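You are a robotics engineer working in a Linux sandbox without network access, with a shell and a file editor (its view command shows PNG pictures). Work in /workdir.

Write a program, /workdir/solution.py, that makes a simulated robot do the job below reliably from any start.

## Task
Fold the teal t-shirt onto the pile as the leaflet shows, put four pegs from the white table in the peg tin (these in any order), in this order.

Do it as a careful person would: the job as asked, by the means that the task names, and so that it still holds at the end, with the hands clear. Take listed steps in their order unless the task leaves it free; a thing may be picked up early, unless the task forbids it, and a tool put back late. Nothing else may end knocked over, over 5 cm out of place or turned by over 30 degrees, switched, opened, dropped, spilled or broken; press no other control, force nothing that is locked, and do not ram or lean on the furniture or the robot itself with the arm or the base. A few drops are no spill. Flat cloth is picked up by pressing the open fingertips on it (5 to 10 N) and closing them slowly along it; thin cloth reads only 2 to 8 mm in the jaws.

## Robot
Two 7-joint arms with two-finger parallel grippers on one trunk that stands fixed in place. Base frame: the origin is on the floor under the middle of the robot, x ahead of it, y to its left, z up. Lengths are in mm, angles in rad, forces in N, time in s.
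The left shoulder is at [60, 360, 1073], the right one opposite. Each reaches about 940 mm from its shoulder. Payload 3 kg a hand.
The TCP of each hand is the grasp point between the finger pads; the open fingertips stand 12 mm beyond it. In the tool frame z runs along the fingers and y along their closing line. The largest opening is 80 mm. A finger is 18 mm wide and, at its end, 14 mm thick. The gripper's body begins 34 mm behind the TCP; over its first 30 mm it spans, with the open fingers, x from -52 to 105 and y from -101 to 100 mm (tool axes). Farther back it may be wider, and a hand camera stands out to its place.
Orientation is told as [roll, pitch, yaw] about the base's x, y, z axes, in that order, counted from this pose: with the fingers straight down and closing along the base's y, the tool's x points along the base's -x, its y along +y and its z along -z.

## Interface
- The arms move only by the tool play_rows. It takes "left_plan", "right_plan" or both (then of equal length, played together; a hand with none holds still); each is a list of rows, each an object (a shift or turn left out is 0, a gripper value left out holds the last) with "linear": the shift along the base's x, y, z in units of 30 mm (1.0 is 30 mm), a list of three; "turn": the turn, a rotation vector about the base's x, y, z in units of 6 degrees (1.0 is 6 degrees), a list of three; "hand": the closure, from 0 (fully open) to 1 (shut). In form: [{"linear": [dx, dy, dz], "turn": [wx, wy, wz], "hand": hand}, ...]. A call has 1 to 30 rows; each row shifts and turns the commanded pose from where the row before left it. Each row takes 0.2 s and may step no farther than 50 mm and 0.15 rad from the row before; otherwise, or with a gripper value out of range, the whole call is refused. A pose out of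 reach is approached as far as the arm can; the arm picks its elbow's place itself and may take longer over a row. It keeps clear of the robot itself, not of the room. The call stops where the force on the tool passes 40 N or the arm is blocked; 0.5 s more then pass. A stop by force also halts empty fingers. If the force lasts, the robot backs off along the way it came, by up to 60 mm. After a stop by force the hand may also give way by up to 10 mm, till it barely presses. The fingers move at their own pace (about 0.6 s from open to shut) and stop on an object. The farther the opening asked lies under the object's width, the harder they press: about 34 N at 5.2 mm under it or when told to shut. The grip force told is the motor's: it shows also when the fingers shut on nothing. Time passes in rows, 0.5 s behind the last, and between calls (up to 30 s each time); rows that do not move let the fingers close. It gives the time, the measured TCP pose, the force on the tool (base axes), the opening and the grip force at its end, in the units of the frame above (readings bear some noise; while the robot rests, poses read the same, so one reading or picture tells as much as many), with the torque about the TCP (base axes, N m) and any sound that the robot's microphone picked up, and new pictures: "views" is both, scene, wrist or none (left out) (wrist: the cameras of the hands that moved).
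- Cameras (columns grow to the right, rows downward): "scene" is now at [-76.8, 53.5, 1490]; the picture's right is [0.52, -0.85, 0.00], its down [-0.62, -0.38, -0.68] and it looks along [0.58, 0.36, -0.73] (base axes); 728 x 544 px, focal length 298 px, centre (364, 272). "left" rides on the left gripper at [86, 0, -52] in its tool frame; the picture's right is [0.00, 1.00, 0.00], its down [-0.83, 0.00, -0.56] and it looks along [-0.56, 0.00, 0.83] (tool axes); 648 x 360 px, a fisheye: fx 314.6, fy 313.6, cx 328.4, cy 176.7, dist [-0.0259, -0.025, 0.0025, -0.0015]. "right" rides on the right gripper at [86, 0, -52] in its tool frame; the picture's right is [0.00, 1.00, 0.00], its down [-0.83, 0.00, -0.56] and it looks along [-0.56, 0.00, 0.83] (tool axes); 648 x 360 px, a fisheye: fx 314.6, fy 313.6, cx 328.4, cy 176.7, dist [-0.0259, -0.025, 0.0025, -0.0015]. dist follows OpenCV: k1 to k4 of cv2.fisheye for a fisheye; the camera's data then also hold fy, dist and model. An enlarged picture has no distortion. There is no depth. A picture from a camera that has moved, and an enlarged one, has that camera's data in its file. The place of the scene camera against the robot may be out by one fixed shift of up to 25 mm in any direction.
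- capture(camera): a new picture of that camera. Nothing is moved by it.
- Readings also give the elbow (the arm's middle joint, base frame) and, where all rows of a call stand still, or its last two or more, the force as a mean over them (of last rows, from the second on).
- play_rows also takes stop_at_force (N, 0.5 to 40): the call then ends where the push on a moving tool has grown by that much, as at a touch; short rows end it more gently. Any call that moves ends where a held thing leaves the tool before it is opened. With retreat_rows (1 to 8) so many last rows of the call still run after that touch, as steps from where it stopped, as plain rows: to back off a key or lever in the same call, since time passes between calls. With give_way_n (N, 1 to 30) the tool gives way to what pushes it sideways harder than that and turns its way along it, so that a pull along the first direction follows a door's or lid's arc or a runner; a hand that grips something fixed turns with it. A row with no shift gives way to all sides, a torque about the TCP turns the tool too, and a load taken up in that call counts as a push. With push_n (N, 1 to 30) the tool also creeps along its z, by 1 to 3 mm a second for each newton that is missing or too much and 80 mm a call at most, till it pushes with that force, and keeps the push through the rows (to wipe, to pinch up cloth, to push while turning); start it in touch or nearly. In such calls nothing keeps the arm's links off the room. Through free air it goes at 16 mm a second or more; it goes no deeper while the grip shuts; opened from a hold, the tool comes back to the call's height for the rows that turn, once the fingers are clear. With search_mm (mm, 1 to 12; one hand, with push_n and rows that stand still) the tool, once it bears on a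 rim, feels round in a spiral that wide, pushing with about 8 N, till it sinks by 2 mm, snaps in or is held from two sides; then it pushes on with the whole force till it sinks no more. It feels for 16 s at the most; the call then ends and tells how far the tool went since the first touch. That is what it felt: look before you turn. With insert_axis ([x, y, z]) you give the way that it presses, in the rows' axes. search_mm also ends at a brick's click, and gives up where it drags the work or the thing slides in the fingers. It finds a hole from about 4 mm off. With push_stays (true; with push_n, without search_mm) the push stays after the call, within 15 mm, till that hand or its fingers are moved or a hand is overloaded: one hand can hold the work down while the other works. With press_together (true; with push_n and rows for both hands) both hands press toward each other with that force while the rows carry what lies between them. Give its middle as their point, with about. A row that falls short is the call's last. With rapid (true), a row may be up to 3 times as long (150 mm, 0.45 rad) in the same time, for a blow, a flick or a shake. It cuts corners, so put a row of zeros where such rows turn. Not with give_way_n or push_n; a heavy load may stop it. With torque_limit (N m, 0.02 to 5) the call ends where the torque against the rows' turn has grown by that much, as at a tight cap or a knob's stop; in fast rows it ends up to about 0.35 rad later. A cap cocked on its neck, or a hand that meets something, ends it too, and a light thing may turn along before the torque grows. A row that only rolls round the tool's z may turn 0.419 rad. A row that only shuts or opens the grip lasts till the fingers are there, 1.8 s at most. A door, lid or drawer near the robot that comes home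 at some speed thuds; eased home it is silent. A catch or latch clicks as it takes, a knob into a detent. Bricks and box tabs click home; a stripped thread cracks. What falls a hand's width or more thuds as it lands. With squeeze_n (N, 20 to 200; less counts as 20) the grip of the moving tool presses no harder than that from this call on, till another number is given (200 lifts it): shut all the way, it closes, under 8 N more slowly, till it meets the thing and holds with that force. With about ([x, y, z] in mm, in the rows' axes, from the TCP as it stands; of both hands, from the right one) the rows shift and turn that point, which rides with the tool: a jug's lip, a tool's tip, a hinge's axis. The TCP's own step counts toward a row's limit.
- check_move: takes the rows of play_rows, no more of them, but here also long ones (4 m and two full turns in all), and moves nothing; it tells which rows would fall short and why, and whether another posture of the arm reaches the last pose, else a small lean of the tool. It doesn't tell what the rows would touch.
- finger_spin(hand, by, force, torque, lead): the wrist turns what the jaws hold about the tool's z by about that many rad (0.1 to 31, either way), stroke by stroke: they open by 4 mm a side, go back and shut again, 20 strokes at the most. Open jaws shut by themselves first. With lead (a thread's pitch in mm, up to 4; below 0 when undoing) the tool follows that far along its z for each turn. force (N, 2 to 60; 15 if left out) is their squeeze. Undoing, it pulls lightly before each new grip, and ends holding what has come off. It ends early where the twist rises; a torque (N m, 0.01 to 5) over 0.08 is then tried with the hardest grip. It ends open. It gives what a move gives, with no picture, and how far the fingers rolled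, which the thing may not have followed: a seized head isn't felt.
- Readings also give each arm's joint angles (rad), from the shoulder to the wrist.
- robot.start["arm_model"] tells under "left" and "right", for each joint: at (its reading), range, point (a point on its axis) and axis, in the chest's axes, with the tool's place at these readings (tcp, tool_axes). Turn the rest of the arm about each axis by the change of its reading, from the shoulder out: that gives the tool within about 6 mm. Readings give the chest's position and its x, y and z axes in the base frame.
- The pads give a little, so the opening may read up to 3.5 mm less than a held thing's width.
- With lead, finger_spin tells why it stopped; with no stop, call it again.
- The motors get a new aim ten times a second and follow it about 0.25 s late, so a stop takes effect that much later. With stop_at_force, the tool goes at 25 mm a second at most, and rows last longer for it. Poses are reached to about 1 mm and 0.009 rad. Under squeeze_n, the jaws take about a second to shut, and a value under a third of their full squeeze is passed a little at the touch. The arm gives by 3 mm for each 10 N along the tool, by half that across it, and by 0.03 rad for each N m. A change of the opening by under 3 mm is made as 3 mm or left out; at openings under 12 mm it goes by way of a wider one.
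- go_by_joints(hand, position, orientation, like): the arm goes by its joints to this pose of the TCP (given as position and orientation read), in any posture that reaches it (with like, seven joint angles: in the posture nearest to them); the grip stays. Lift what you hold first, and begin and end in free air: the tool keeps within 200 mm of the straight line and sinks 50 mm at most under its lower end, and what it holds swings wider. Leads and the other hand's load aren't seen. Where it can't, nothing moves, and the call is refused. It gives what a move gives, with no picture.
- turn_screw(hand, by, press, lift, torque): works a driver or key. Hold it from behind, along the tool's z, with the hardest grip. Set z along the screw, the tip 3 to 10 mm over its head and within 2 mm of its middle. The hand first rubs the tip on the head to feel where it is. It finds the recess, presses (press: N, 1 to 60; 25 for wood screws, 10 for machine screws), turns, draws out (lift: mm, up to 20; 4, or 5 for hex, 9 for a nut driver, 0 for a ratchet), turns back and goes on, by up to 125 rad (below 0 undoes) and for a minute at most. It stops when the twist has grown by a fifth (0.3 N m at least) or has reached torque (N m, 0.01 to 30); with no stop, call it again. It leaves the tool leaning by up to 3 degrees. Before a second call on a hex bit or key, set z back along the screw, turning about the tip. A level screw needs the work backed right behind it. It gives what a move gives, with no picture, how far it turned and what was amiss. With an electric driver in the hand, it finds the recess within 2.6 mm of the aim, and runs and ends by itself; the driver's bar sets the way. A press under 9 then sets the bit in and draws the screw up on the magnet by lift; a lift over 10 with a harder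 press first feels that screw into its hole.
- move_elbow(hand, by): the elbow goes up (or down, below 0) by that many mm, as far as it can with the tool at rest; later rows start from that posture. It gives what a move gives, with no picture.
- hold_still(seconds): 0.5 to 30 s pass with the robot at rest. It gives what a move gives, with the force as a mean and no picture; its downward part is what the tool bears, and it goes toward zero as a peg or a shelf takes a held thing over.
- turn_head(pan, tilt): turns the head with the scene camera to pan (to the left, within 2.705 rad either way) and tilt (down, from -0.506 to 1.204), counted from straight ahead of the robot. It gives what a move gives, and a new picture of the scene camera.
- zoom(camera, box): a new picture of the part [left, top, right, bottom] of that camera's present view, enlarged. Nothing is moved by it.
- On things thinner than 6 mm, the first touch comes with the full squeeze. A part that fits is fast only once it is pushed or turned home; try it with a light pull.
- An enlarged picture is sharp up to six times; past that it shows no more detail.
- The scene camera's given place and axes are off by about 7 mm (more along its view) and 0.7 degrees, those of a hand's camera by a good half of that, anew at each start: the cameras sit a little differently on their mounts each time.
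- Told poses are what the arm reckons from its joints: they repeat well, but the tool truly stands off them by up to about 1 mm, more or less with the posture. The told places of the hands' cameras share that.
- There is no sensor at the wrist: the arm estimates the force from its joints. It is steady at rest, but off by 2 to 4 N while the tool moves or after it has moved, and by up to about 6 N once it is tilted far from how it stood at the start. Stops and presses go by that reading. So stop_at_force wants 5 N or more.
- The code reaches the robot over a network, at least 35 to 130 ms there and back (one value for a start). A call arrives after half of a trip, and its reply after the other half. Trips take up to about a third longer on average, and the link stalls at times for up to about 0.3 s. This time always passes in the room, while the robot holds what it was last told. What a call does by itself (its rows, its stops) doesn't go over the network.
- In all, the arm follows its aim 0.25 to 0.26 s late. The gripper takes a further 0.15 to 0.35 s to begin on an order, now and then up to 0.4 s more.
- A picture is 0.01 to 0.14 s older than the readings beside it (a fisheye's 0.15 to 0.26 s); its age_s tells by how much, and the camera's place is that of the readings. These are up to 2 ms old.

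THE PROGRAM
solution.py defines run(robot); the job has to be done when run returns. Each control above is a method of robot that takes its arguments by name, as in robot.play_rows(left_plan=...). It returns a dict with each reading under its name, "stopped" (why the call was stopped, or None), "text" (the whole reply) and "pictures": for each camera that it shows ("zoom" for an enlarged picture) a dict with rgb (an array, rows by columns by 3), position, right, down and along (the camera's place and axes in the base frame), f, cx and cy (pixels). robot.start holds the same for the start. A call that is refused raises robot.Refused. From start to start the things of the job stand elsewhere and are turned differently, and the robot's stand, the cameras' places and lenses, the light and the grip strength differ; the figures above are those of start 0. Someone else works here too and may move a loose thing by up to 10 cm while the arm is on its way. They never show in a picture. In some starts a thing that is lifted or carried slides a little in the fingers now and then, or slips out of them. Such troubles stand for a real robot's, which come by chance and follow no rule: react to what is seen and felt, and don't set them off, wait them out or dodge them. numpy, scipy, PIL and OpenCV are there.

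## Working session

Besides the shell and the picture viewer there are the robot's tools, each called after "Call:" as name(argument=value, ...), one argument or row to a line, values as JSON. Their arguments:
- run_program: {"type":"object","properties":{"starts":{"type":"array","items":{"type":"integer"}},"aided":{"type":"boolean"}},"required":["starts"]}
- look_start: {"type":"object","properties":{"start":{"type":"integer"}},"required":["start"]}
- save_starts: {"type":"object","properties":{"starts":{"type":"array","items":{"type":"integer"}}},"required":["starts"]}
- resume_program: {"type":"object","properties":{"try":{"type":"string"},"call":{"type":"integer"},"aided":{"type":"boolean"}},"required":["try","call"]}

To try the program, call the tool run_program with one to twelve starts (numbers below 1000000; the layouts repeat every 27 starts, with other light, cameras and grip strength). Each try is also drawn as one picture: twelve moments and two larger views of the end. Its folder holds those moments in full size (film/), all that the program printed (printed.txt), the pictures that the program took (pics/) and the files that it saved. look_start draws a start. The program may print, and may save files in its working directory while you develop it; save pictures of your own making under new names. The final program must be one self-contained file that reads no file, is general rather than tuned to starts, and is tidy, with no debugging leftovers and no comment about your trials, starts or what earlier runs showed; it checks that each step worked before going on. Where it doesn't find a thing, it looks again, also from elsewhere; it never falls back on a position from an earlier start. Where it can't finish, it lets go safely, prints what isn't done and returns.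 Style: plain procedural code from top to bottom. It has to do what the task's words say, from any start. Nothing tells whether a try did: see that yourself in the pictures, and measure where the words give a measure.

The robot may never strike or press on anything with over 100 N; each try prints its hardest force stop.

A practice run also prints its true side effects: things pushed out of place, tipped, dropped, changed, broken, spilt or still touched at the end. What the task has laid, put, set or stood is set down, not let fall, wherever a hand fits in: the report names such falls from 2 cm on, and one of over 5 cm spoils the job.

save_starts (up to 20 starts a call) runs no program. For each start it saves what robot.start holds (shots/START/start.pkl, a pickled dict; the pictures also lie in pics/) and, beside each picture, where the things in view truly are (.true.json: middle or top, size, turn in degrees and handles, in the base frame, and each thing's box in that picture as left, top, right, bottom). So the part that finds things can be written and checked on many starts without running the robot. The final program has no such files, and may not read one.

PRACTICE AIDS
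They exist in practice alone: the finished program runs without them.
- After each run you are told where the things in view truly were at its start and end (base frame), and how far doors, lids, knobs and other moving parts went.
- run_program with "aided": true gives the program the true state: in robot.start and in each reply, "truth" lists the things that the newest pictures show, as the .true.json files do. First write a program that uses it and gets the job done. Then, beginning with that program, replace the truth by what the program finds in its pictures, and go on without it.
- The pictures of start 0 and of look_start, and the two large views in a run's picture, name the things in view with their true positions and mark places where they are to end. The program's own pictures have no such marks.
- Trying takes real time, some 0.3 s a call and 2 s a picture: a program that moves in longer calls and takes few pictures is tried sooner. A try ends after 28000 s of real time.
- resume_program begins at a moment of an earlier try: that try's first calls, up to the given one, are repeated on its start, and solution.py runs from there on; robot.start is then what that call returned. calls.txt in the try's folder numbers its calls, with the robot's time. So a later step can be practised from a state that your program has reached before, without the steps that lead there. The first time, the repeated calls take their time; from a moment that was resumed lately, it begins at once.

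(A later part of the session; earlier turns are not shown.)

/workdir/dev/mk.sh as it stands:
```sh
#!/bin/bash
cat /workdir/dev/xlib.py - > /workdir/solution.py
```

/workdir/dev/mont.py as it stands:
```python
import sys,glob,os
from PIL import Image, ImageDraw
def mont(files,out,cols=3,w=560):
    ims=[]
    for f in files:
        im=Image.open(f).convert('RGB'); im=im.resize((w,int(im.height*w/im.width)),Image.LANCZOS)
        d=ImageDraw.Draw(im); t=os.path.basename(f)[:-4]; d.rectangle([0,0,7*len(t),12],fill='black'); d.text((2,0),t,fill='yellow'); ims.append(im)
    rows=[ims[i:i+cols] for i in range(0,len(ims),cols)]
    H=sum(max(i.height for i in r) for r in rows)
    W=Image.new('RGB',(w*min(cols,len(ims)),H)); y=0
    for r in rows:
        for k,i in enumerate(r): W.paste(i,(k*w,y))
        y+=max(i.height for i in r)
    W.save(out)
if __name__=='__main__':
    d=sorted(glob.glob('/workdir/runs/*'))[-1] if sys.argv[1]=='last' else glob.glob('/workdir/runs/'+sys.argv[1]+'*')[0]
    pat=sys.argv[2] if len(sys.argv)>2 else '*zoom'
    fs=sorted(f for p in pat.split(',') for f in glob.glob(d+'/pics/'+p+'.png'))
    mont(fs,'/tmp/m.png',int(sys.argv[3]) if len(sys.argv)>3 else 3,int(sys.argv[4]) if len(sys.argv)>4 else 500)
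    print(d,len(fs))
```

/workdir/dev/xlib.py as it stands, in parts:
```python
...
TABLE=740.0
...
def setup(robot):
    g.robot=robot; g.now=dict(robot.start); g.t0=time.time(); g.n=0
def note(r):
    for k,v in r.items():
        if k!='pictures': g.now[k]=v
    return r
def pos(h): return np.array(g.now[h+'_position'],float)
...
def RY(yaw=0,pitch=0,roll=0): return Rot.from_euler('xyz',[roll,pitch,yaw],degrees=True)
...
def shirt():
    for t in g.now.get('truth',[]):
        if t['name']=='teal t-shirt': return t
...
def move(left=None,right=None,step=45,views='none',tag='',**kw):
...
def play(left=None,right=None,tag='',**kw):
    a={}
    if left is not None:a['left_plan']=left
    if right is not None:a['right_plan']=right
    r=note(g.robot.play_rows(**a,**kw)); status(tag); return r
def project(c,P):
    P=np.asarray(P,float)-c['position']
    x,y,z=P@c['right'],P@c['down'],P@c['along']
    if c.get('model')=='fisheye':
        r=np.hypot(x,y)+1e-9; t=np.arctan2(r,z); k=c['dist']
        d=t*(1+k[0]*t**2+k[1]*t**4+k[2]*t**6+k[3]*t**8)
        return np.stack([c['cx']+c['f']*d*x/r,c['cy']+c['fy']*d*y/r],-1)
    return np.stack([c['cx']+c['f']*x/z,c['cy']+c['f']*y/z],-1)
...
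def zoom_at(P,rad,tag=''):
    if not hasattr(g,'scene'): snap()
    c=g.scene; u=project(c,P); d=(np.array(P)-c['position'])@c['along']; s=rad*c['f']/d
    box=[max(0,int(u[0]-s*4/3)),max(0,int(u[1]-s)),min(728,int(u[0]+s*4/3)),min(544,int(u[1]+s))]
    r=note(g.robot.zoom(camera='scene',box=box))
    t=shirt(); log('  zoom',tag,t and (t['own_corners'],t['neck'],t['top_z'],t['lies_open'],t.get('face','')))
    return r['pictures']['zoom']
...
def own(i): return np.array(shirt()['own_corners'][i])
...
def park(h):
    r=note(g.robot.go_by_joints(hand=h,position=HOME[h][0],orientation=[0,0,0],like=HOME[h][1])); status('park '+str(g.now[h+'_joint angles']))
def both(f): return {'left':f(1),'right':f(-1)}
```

View /tmp/m.png

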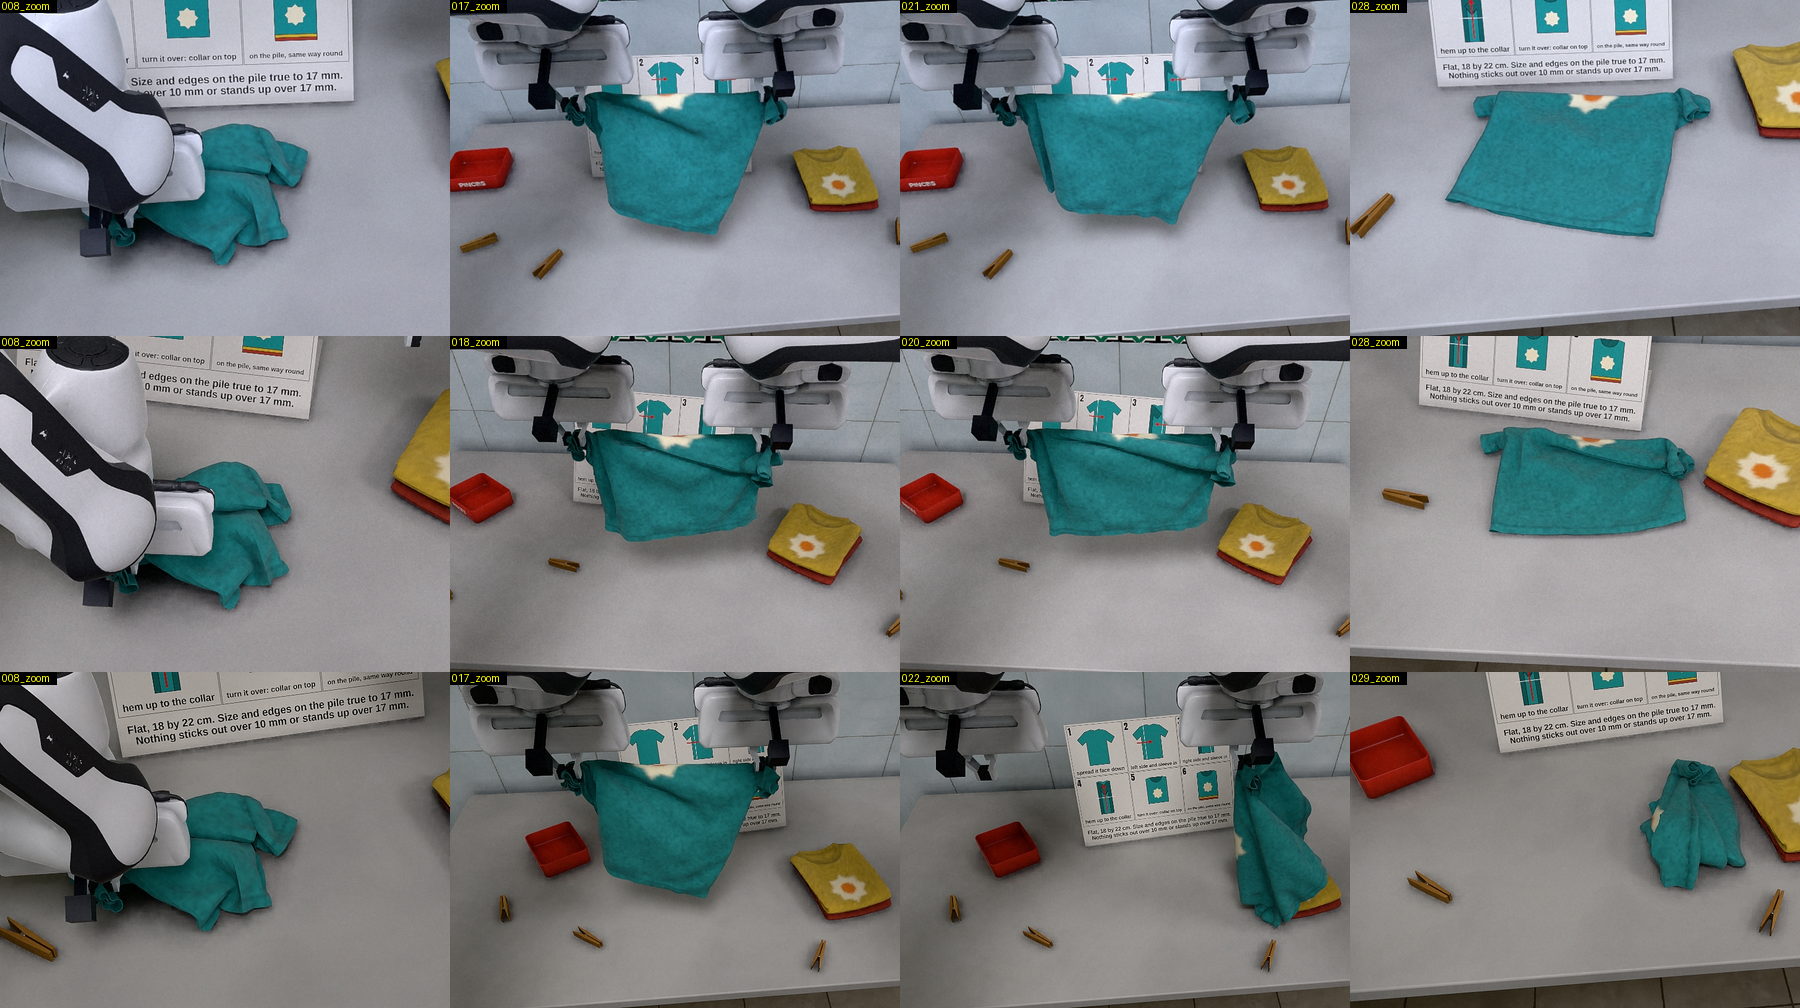

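```bash
cd /workdir/dev; cat >> xlib.py <<'EOF'
def grab1(left=None,right=None,opening=36,above=40,press=752.0,z=TABLE,**kw):
    hs={h:v for h,v in(('left',left),('right',right)) if v is not None}
    c=1-opening/80
    move(**{h:[([p[0],p[1],z+12+above],R,c),([p[0],p[1],z+12+10],R,c),([p[0],p[1],z+12+3],R,c),([p[0],p[1],press],R,c)] for h,(p,R) in hs.items()},tag='down',views='wrist')
    play(**{h:[{'hand':1}] for h in hs},tag='shut',views='wrist',**kw)
def unit(v): return np.array(v,float)/np.linalg.norm(v)
EOF
./mk.sh <<'EOF'
def run(robot):
    setup(robot)
    a,b=own(0),own(1); u=unit((a-b)*[1,1,0]); v=np.array([u[1],-u[0],0]); yaw=np.degrees(np.arctan2(v[1],v[0]))
    p=a-u*18+v*12; q=b+u*12+v*18
    move(left=[([p[0],p[1],900],RY(yaw))],right=[([q[0],q[1],900],RY(yaw+90))])
    grab1(left=(p,RY(yaw)),right=(q,RY(yaw+90)))
    move(left=[(pos('left')+[0,0,30],None)],right=[(pos('right')+[0,0,30],None)],views='wrist')
    w=148
    move(left=[([640,50+w,950],RY(0)),([560,50+w,1200],RY(0))],right=[([640,50-w,950],RY(90)),([560,50-w,1200],RY(90))],step=35)
    zoom_at([540,50,1000],300)
    move(left=[([380,50+w,1190],None),([400,50+w,1100],None),([700,50+w,800],None),([785,50+w,762],None)],right=[([380,50-w,1190],None),([400,50-w,1100],None),([700,50-w,800],None),([785,50-w,762],None)],step=35) if 0 else None
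    move(left=[([400,50+w,1190],None),([400,50+w,1100],None),([660,50+w,820],None),([750,50+w,762],None)],right=[([400,50-w,1190],None),([400,50-w,1100],None),([660,50-w,820],None),([750,50-w,762],None)],step=35,views='wrist')
    move(**both(lambda s:[(None,None,0.55),([750,50+s*w,900],None)]),views='wrist')
    park('left'); park('right')
    zoom_at([560,50,760],260)
EOF
```

```text
(no output)
```

Call:
resume_program(
  try="007_start14",
  call=23,
  aided=true,
)

```text
start 14: the program ran to its end; ended at 71 s after 12 calls; force stops 0; side effects: none; picture: runs/008_start14/film.png
truly, at the start (base frame, mm): teal t-shirt middle [686.0, 42.0, 763.0], its own corners (two of the hem, then the upper outer ends) [[656.0, 38.0, 751.0], [647.0, 19.0, 741.0], [730.0, -12.0, 741.0], [598.0, 98.0, 741.0]], the middle of its top edge [736.0, 80.0, 742.0], 23% lying open; peg middle [483.0, -610.0, 748.0], turned -93.0 degrees; peg tin inside top [880.0, 602.0, 744.0], turned -88.0 degrees; peg middle [561.0, 358.0, 748.0], turned 149.0 degrees; peg middle [585.0, -426.0, 748.0], turned -21.0 degrees; peg middle [634.0, 528.0, 748.0], turned -64.0 degrees; folded yellow t-shirt middle [776.0, -316.0, 771.0], turned -89.0 degrees; folded red t-shirt middle [775.0, -324.0, 750.0], turned -91.0 degrees; leaflet middle [932.0, 94.0, 873.0], turned -92.0 degrees
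truly, at the end (base frame, mm): teal t-shirt middle [557.0, 51.0, 746.0], its own corners (two of the hem, then the upper outer ends) [[741.0, 193.0, 757.0], [735.0, -101.0, 753.0], [472.0, -118.0, 746.0], [430.0, 221.0, 761.0]], the middle of its top edge [362.0, 41.0, 729.0], 82% lying open; peg middle [483.0, -610.0, 748.0], turned -93.0 degrees; peg tin inside top [880.0, 602.0, 744.0], turned -88.0 degrees; peg middle [561.0, 358.0, 748.0], turned 149.0 degrees; peg middle [585.0, -426.0, 748.0], turned -21.0 degrees; peg middle [634.0, 528.0, 748.0], turned -64.0 degrees
```

```bash
cd /workdir; ls $(ls -d runs/* | tail -1)/pics/*.png | xargs -n1 basename | tr '\n' ' '; python3 dev/mont.py last '0[3-9]*zoom,0[3-9]*_right,0[3-9]*_left' 4 450; cat $(ls -d runs/* | tail -1)/log.txt
```

```text
030_zoom.png 032_left.png 032_right.png 033_left.png 033_right.png 035_left.png 035_right.png 037_scene.png 038_zoom.png 039_left.png 039_right.png 041_left.png 041_right.png 045_zoom.png /workdir/runs/008_start14 13
[49.7s real 2]  l [590, 238, 899] [0, 0, -17] F[-2.3, -0.4, 0.6] o39.5 g0.0|r [511, -40, 900] [0, 0, 73] F[-0.7, 1.5, 2.1] o39.5 g0.1 
[51.4s real 8] down l [590, 238, 755] [0, 0, -17] F[-1.6, -0.2, 10.9] o35.3 g0.0|r [511, -40, 755] [0, 0, 73] F[-0.8, -1.0, 7.9] o35.5 g0.3 
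[53.8s real 22] shut l [590, 237, 755] [0, 0, -17] F[-1.8, -2.6, 7.9] o3.0 g20.0|r [512, -41, 755] [0, 0, 73] F[1.4, 1.4, 7.6] o3.8 g23.6 
[54.7s real 29]  l [588, 238, 782] [0, 0, -17] F[-1.2, -2.2, -0.7] o3.0 g20.6|r [511, -41, 783] [0, 0, 73] F[0.1, 0.7, 2.9] o3.6 g24.2 
[58.3s real 47]  l [561, 198, 1199] [0, 0, 0] F[0.0, -1.2, -0.4] o3.0 g20.3|r [561, -98, 1200] [0, 0, 90] F[0.3, 0.5, 0.7] o3.6 g24.3 
  zoom  ([[548.0, 198.0, 1185.0], [555.0, -109.0, 1176.0], [558.0, -119.0, 862.0], [554.0, 234.0, 852.0]], [532.0, 35.0, 785.0], 1198.0, 0.13, '')
[63.7s real 80]  l [749, 198, 762] [0, 0, 0] F[-1.6, 0.1, 0.5] o3.0 g19.8|r [749, -98, 762] [0, 0, 90] F[-0.1, 1.6, 2.6] o3.8 g23.6 
[65.7s real 89]  l [750, 199, 900] [0, 0, 0] F[-0.8, -0.7, -0.8] o36.1 g0.0|r [750, -98, 899] [0, 0, 90] F[0.1, 0.2, 1.8] o35.7 g0.0 
[68.3s real 91] park [-0.291, -0.469, -0.105, 2.468, -0.052, 1.141, -0.36] l [430, 520, 1100] [0, 0, 0] F[-0.9, -0.4, 1.0] o36.1 g0.1|r [750, -98, 900] [0, 0, 90] F[0.7, 0.6, 2.3] o35.7 g0.1 
[71.3s real 92] park [-0.311, -0.469, -0.089, 2.468, -0.042, 1.141, -0.377] l [430, 520, 1100] [0, 0, 0] F[-1.9, 0.5, 1.5] o36.1 g0.1|r [430, -520, 1100] [0, 0, 0] F[0.6, 1.3, 1.1] o35.7 g0.1 
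  zoom  ([[741.0, 193.0, 757.0], [735.0, -101.0, 753.0], [472.0, -118.0, 746.0], [430.0, 221.0, 761.0]], [362.0, 41.0, 729.0], 774.0, 0.82, '')
```

View /tmp/m.png

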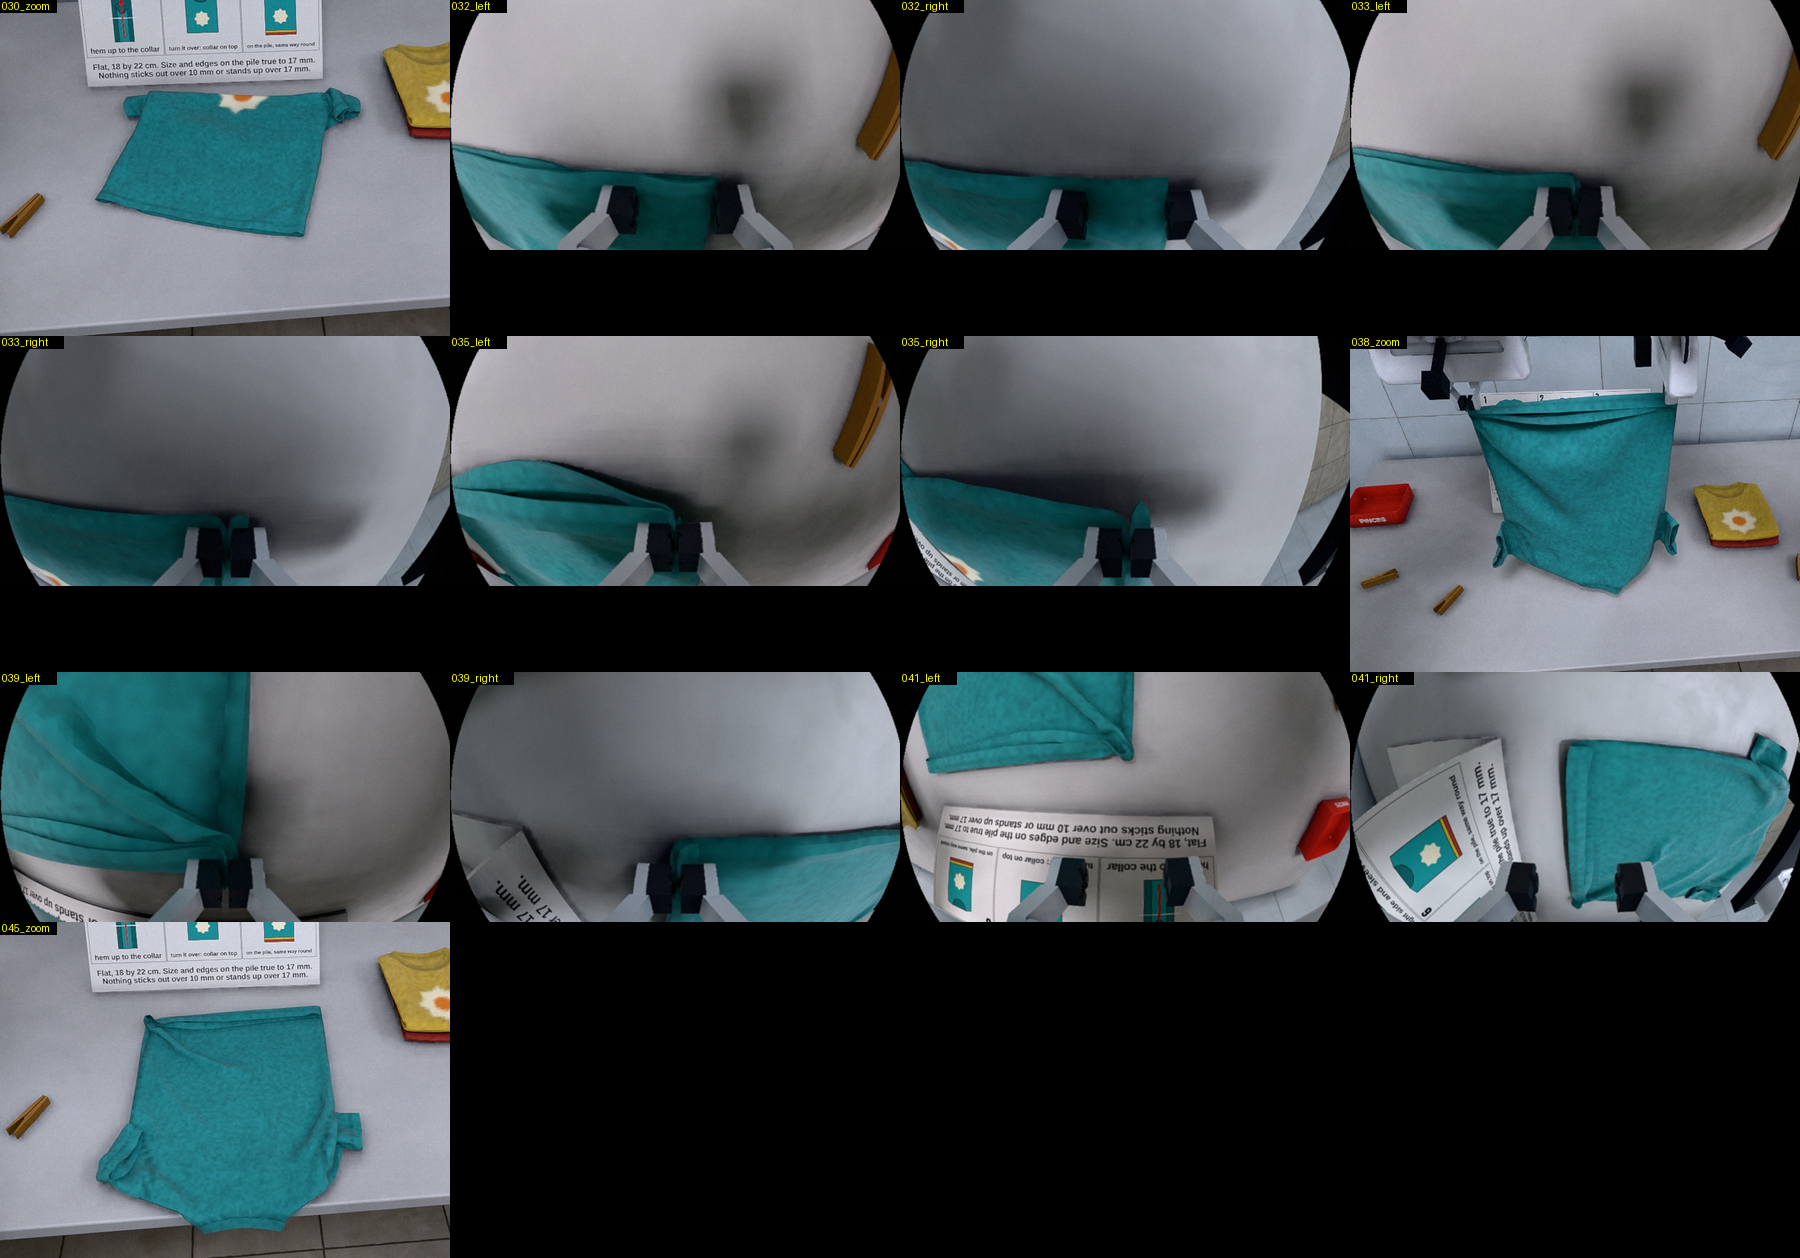

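```bash
cd /workdir/dev; cat > view.py <<'EOF'
import json,glob,numpy as np,cv2,sys
from PIL import Image
from xlib import project
def load(f):
    f=f[:-4] if f.endswith('.png') else f
    c=json.load(open(f+'.json'))
    for k in('position','right','down','along'): c[k]=np.array(c[k])
    c['rgb']=np.array(Image.open(f+'.png').convert('RGB'))
    return c
def top(c,x0=300,x1=900,y0=-300,y1=400,z=743,s=1.0,grid=50):
    X,Y=np.meshgrid(np.arange(x1,x0,-s),np.arange(y1,y0,-s),indexing='ij')
    u=project(c,np.stack([X,Y,np.full_like(X,z,dtype=float)],-1)).astype(np.float32)
    im=cv2.remap(c['rgb'],u[...,0],u[...,1],cv2.INTER_CUBIC)
    if grid:
        for x in range(int(np.ceil(x0/grid))*grid,int(x1),grid):
            for y in range(int(np.ceil(y0/grid))*grid,int(y1),grid):
                cv2.circle(im,(int((y1-y)/s),int((x1-x)/s)),1,(255,0,0),-1)
            if x%100==0: cv2.putText(im,str(x),(0,int((x1-x)/s)+4),0,0.35,(255,255,0))
        for y in range(int(np.ceil(y0/100))*100,int(y1),100): cv2.putText(im,str(y),(int((y1-y)/s)-10,10),0,0.35,(255,255,0))
    return im
if __name__=='__main__':
    fs=[f for p in sys.argv[1].split(',') for f in sorted(glob.glob('/workdir/runs/'+p+'.png'))]
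    a=[float(v) for v in sys.argv[2:]]
    ims=[top(load(f),*a) for f in fs]
    n=min(3,len(ims))
    while len(ims)%n: ims.append(ims[0]*0)
    Image.fromarray(np.vstack([np.hstack(ims[i:i+n]) for i in range(0,len(ims),n)])).save('/tmp/t.png')
EOF
python3 view.py '008*/pics/030_zoom,008*/pics/045_zoom' 300 880 -260 340 743 0.7
```

```text
(no output)
```

View /tmp/t.png

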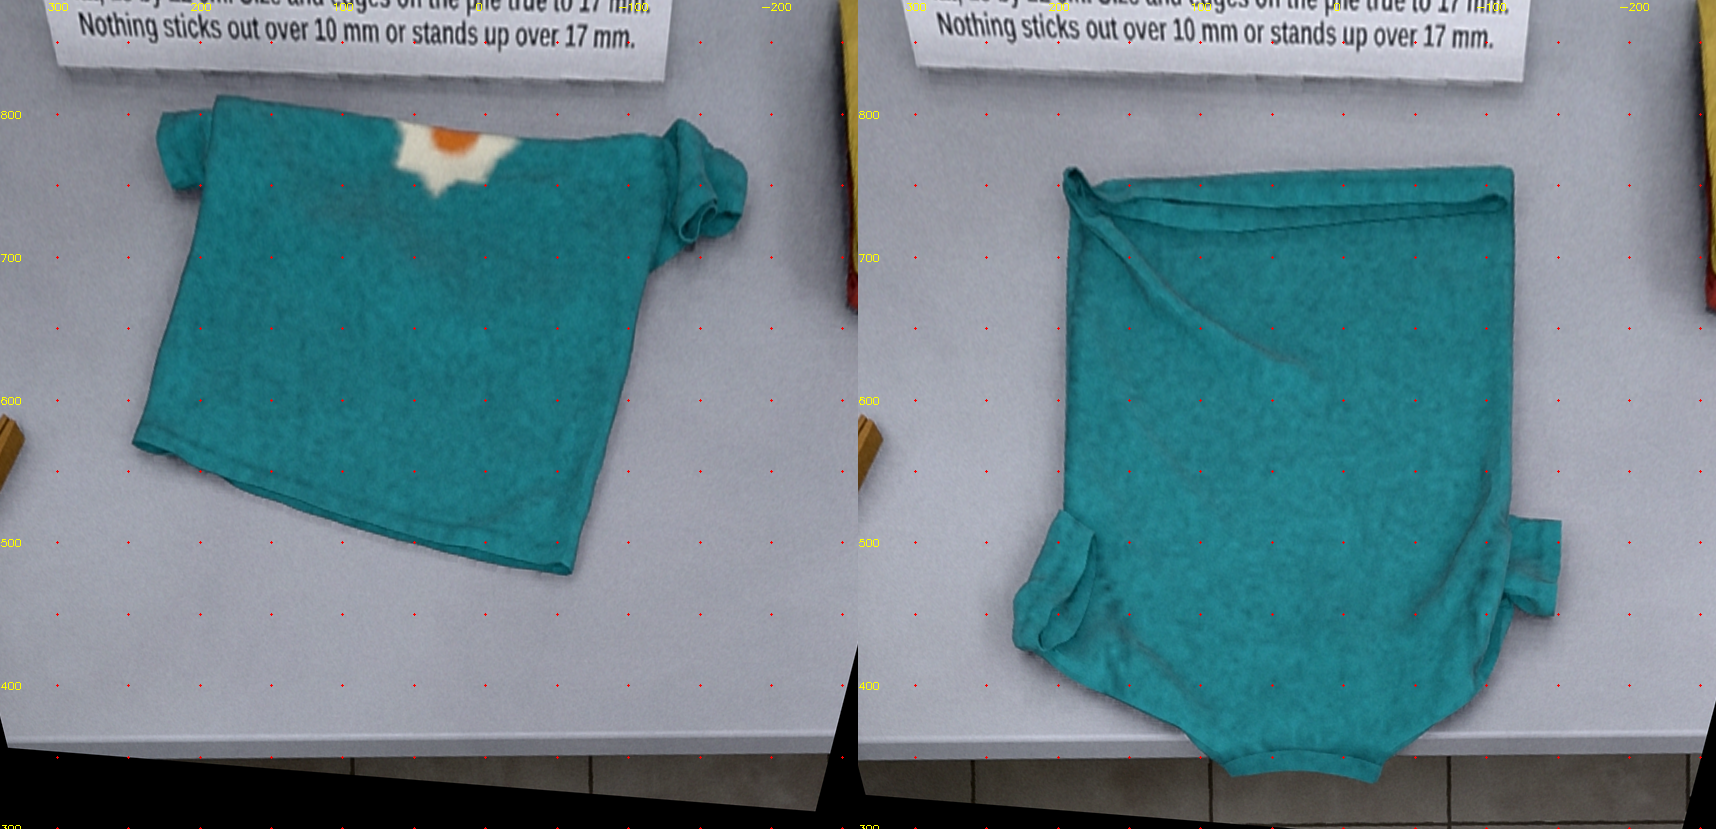

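```bash
cd /workdir/dev; ./mk.sh <<'EOF'
def run(robot):
    setup(robot)
    move(left=[([460,210,900],RY(0))],right=[([470,-135,900],RY(0))])
    grab1(left=([450,222],RY(0)),right=([470,-133],RY(0)),opening=30)
    move(left=[([450,222,790],None),([455,255,785],None),([460,258,760],None)],right=[([470,-133,790],None),([455,-160,785],None),([460,-163,760],None)],step=15,views='wrist')
    move(**both(lambda s:[(None,None,0.5),([460,47+s*210,900],None)]),views='wrist')
    move(left=[([430,520,1100],RY(0))],right=[([430,-520,1100],RY(0))])
    zoom_at([560,50,760],260)
    move(left=[([740,185,900],RY(-90))],right=[([740,-95,900],RY(90))])
    grab1(left=([738,185],RY(-90)),right=([738,-95],RY(90)),opening=24)
    move(left=[([738,185,790],None),([790,192,785],None),([800,192,760],None)],right=[([738,-95,790],None),([790,-97,785],None),([800,-97,760],None)],step=15,views='wrist')
    move(**both(lambda s:[(None,None,0.5),([780,47+s*145,900],None)]),views='wrist')
    move(left=[([430,520,1100],RY(0))],right=[([430,-520,1100],RY(0))])
    zoom_at([560,50,760],260)
EOF
```

```text
(no output)
```

Call:
resume_program(
  try="008_start14",
  call=35,
  aided=true,
)

```text
start 14: the program ran to its end; ended at 113 s after 15 calls; force stops 0; side effects: none; picture: runs/009_start14/film.png
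truly, at the start (base frame, mm): teal t-shirt middle [686.0, 42.0, 763.0], its own corners (two of the hem, then the upper outer ends) [[656.0, 38.0, 751.0], [647.0, 19.0, 741.0], [730.0, -12.0, 741.0], [598.0, 98.0, 741.0]], the middle of its top edge [736.0, 80.0, 742.0], 23% lying open; peg middle [483.0, -610.0, 748.0], turned -93.0 degrees; peg tin inside top [880.0, 602.0, 744.0], turned -88.0 degrees; peg middle [561.0, 358.0, 748.0], turned 149.0 degrees; peg middle [585.0, -426.0, 748.0], turned -21.0 degrees; peg middle [634.0, 528.0, 748.0], turned -64.0 degrees; folded yellow t-shirt middle [776.0, -316.0, 771.0], turned -89.0 degrees; folded red t-shirt middle [775.0, -324.0, 750.0], turned -91.0 degrees; leaflet middle [932.0, 94.0, 873.0], turned -92.0 degrees
truly, at the end (base frame, mm): teal t-shirt middle [583.0, 65.0, 744.0], its own corners (two of the hem, then the upper outer ends) [[810.0, 189.0, 749.0], [765.0, -92.0, 761.0], [454.0, -153.0, 744.0], [480.0, 258.0, 762.0]], the middle of its top edge [389.0, 86.0, 742.0], 92% lying open; peg middle [483.0, -610.0, 748.0], turned -93.0 degrees; peg tin inside top [880.0, 602.0, 744.0], turned -88.0 degrees; peg middle [561.0, 358.0, 748.0], turned 149.0 degrees; peg middle [585.0, -426.0, 748.0], turned -21.0 degrees; peg middle [634.0, 528.0, 748.0], turned -64.0 degrees
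```

```bash
cd /workdir/dev; cut -c1-200 ../runs/009*/log.txt; tail -3 ../runs/009*/calls.txt; python3 view.py '009*/pics/0[5-9]*_zoom' 300 880 -260 340 743 0.8
```

```text
[74.0s real 2]  l [460, 209, 900] [0, 0, 0] F[-1.8, 0.2, 1.1] o36.1 g0.0|r [470, -135, 900] [0, 0, 0] F[-0.4, 1.9, 1.5] o35.7 g0.1 
[75.8s real 10] down l [451, 223, 756] [0, 0, 0] F[-3.6, 1.5, 12.4] o29.8 g0.0|r [471, -133, 756] [0, 0, 0] F[-2.1, 0.3, 13.4] o29.4 g0.1 
[81.3s real 42] shut l [452, 222, 757] [0, -1, 0] F[-1.7, -1.5, 10.1] o6.1 g9.8|r [471, -132, 756] [0, -1, 0] F[1.3, 1.1, 10.1] o2.3 g23.6 
[83.5s real 53]  l [459, 258, 757] [0, 0, 0] F[-3.5, -0.1, 11.5] o5.1 g23.7|r [459, -164, 756] [0, 0, 0] F[-1.5, 2.3, 6.7] o2.1 g23.6 
[87.7s real 66]  l [460, 258, 898] [0, 0, 0] F[-2.8, 0.5, -1.1] o40.1 g0.0|r [461, -163, 899] [0, 0, 0] F[-1.2, 0.8, 2.8] o40.1 g0.1 
[90.3s real 68]  l [430, 520, 1100] [0, 0, 0] F[-1.4, -1.6, 0.2] o40.1 g0.1|r [429, -521, 1100] [1, 0, 0] F[-0.4, 1.2, 0.9] o40.1 g0.0 
  zoom  ([[739.0, 179.0, 756.0], [707.0, -113.0, 754.0], [447.0, -157.0, 741.0], [438.0, 245.0, 760.0]], [367.0, 65.0, 731.0], 765.0, 0.84, '')
[94.3s real 71]  l [740, 185, 901] [0, 0, -90] F[-0.5, -0.3, -0.5] o40.1 g0.1|r [740, -95, 900] [0, 0, 89] F[1.3, 0.9, 2.7] o40.1 g0.2 
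[96.1s real 75] down l [740, 185, 756] [0, 0, -90] F[-3.9, 1.1, 9.0] o23.9 g0.1|r [738, -95, 757] [0, 0, 90] F[-2.5, -0.1, 9.4] o24.3 g0.8 
[101.6s real 96] shut l [740, 185, 756] [0, 0, -90] F[-0.9, 0.0, 7.8] o7.4 g4.7|r [738, -95, 757] [0, 0, 90] F[-3.5, 1.2, 11.0] o0.0 g16.7 
[104.8s real 108]  l [800, 192, 758] [0, 0, -90] F[-3.3, -1.5, 5.3] o2.9 g24.0|r [800, -98, 756] [0, 0, 90] F[-0.6, 0.7, 1.1] o0.0 g16.9 
[108.7s real 120]  l [780, 192, 896] [0, 0, -90] F[-2.9, -0.8, 1.6] o39.9 g0.1|r [780, -98, 899] [0, 0, 90] F[0.5, 0.7, 1.9] o40.1 g0.1 
[112.7s real 122]  l [429, 520, 1100] [0, 0, 0] F[-0.1, -0.3, -0.4] o39.9 g0.2|r [431, -520, 1100] [0, 0, 0] F[1.7, 2.1, 2.4] o40.1 g0.0 
  zoom  ([[810.0, 189.0, 749.0], [765.0, -92.0, 761.0], [454.0, -153.0, 744.0], [480.0, 258.0, 762.0]], [389.0, 86.0, 742.0], 766.0, 0.92, '')
48 108.7 s play_rows
49 112.7 s play_rows
50 112.7 s zoom
```

View /tmp/t.png

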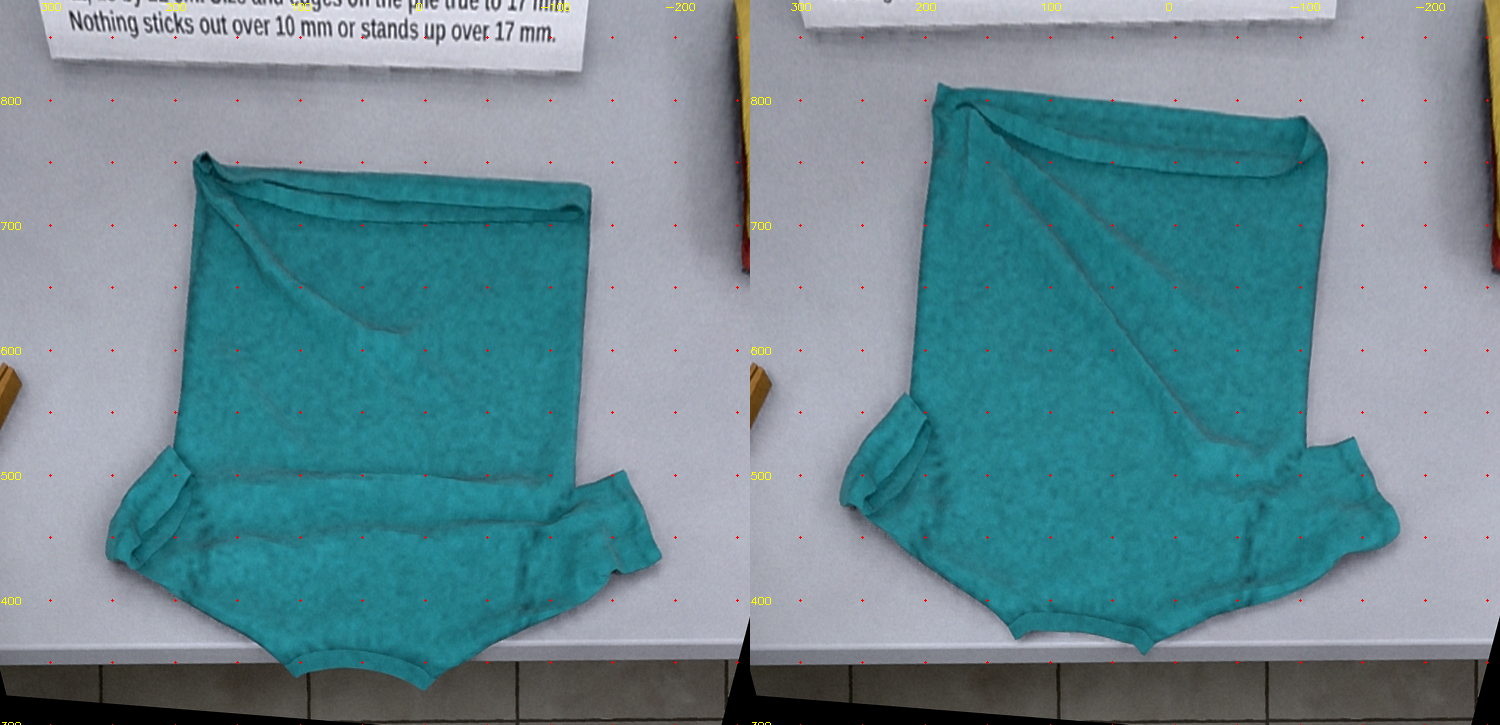

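```bash
cd /workdir/dev; ./mk.sh <<'EOF'
def run(robot):
    setup(robot)
    data={'start':robot.start,'shots':[],'truth':[]}
    def keep(r,tag):
        for k,c in r['pictures'].items():
            c=dict(c); c['jpg']=cv2.imencode('.png',c.pop('rgb'))[1]; c['tag']=tag; c['kind']=k
            data['shots'].append(c)
        data['truth']+=r.get('truth',[])
    c=np.array(shirt()['centre']); b=np.arctan2(c[1],c[0]+70); B=RY(np.degrees(b))
    move(left=[([*pos('left')[:2],1120],None)],right=[([*pos('right')[:2],1120],None)])
    P={}
    for h,s in(('left',1),('right',-1)):
        a=s*0.55+b*(1.2 if s*b>0 else 0.5)
        P[h]=([60+440*np.cos(a),s*360+440*np.sin(a),1120],RY(np.degrees(b)))
    keep(move(left=[P['left']],right=[P['right']],views='wrist'),'park')
    r=note(robot.turn_head(pan=float(b),tilt=0.82)); keep(r,'head')
    for box in([40,110,400,380],[328,110,688,380],[244,130,484,310]):
        keep(note(robot.zoom(camera='scene',box=box)),'scene')
    T=c+B.apply([90,0,0])
    for h,s in(('left',1),('right',-1)):
        for yaw,pitch,z,back in((-70*s,0,1080,170),(0,-25,1060,330),(50*s,0,1080,170),(-20*s,30,1100,0)):
            R=B*RY(yaw,pitch); p=T-(B*RY(yaw)).apply([back,0,0]); p[2]=z
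            keep(move(**{h:[(p,R)]},views='wrist'),h)
            keep(note(robot.zoom(camera=h,box=[104,20,544,264])),h)
        move(**{h:[P[h]]})
    pickle.dump(data,open('data.pkl','wb'))
EOF
```

```text
(no output)
```

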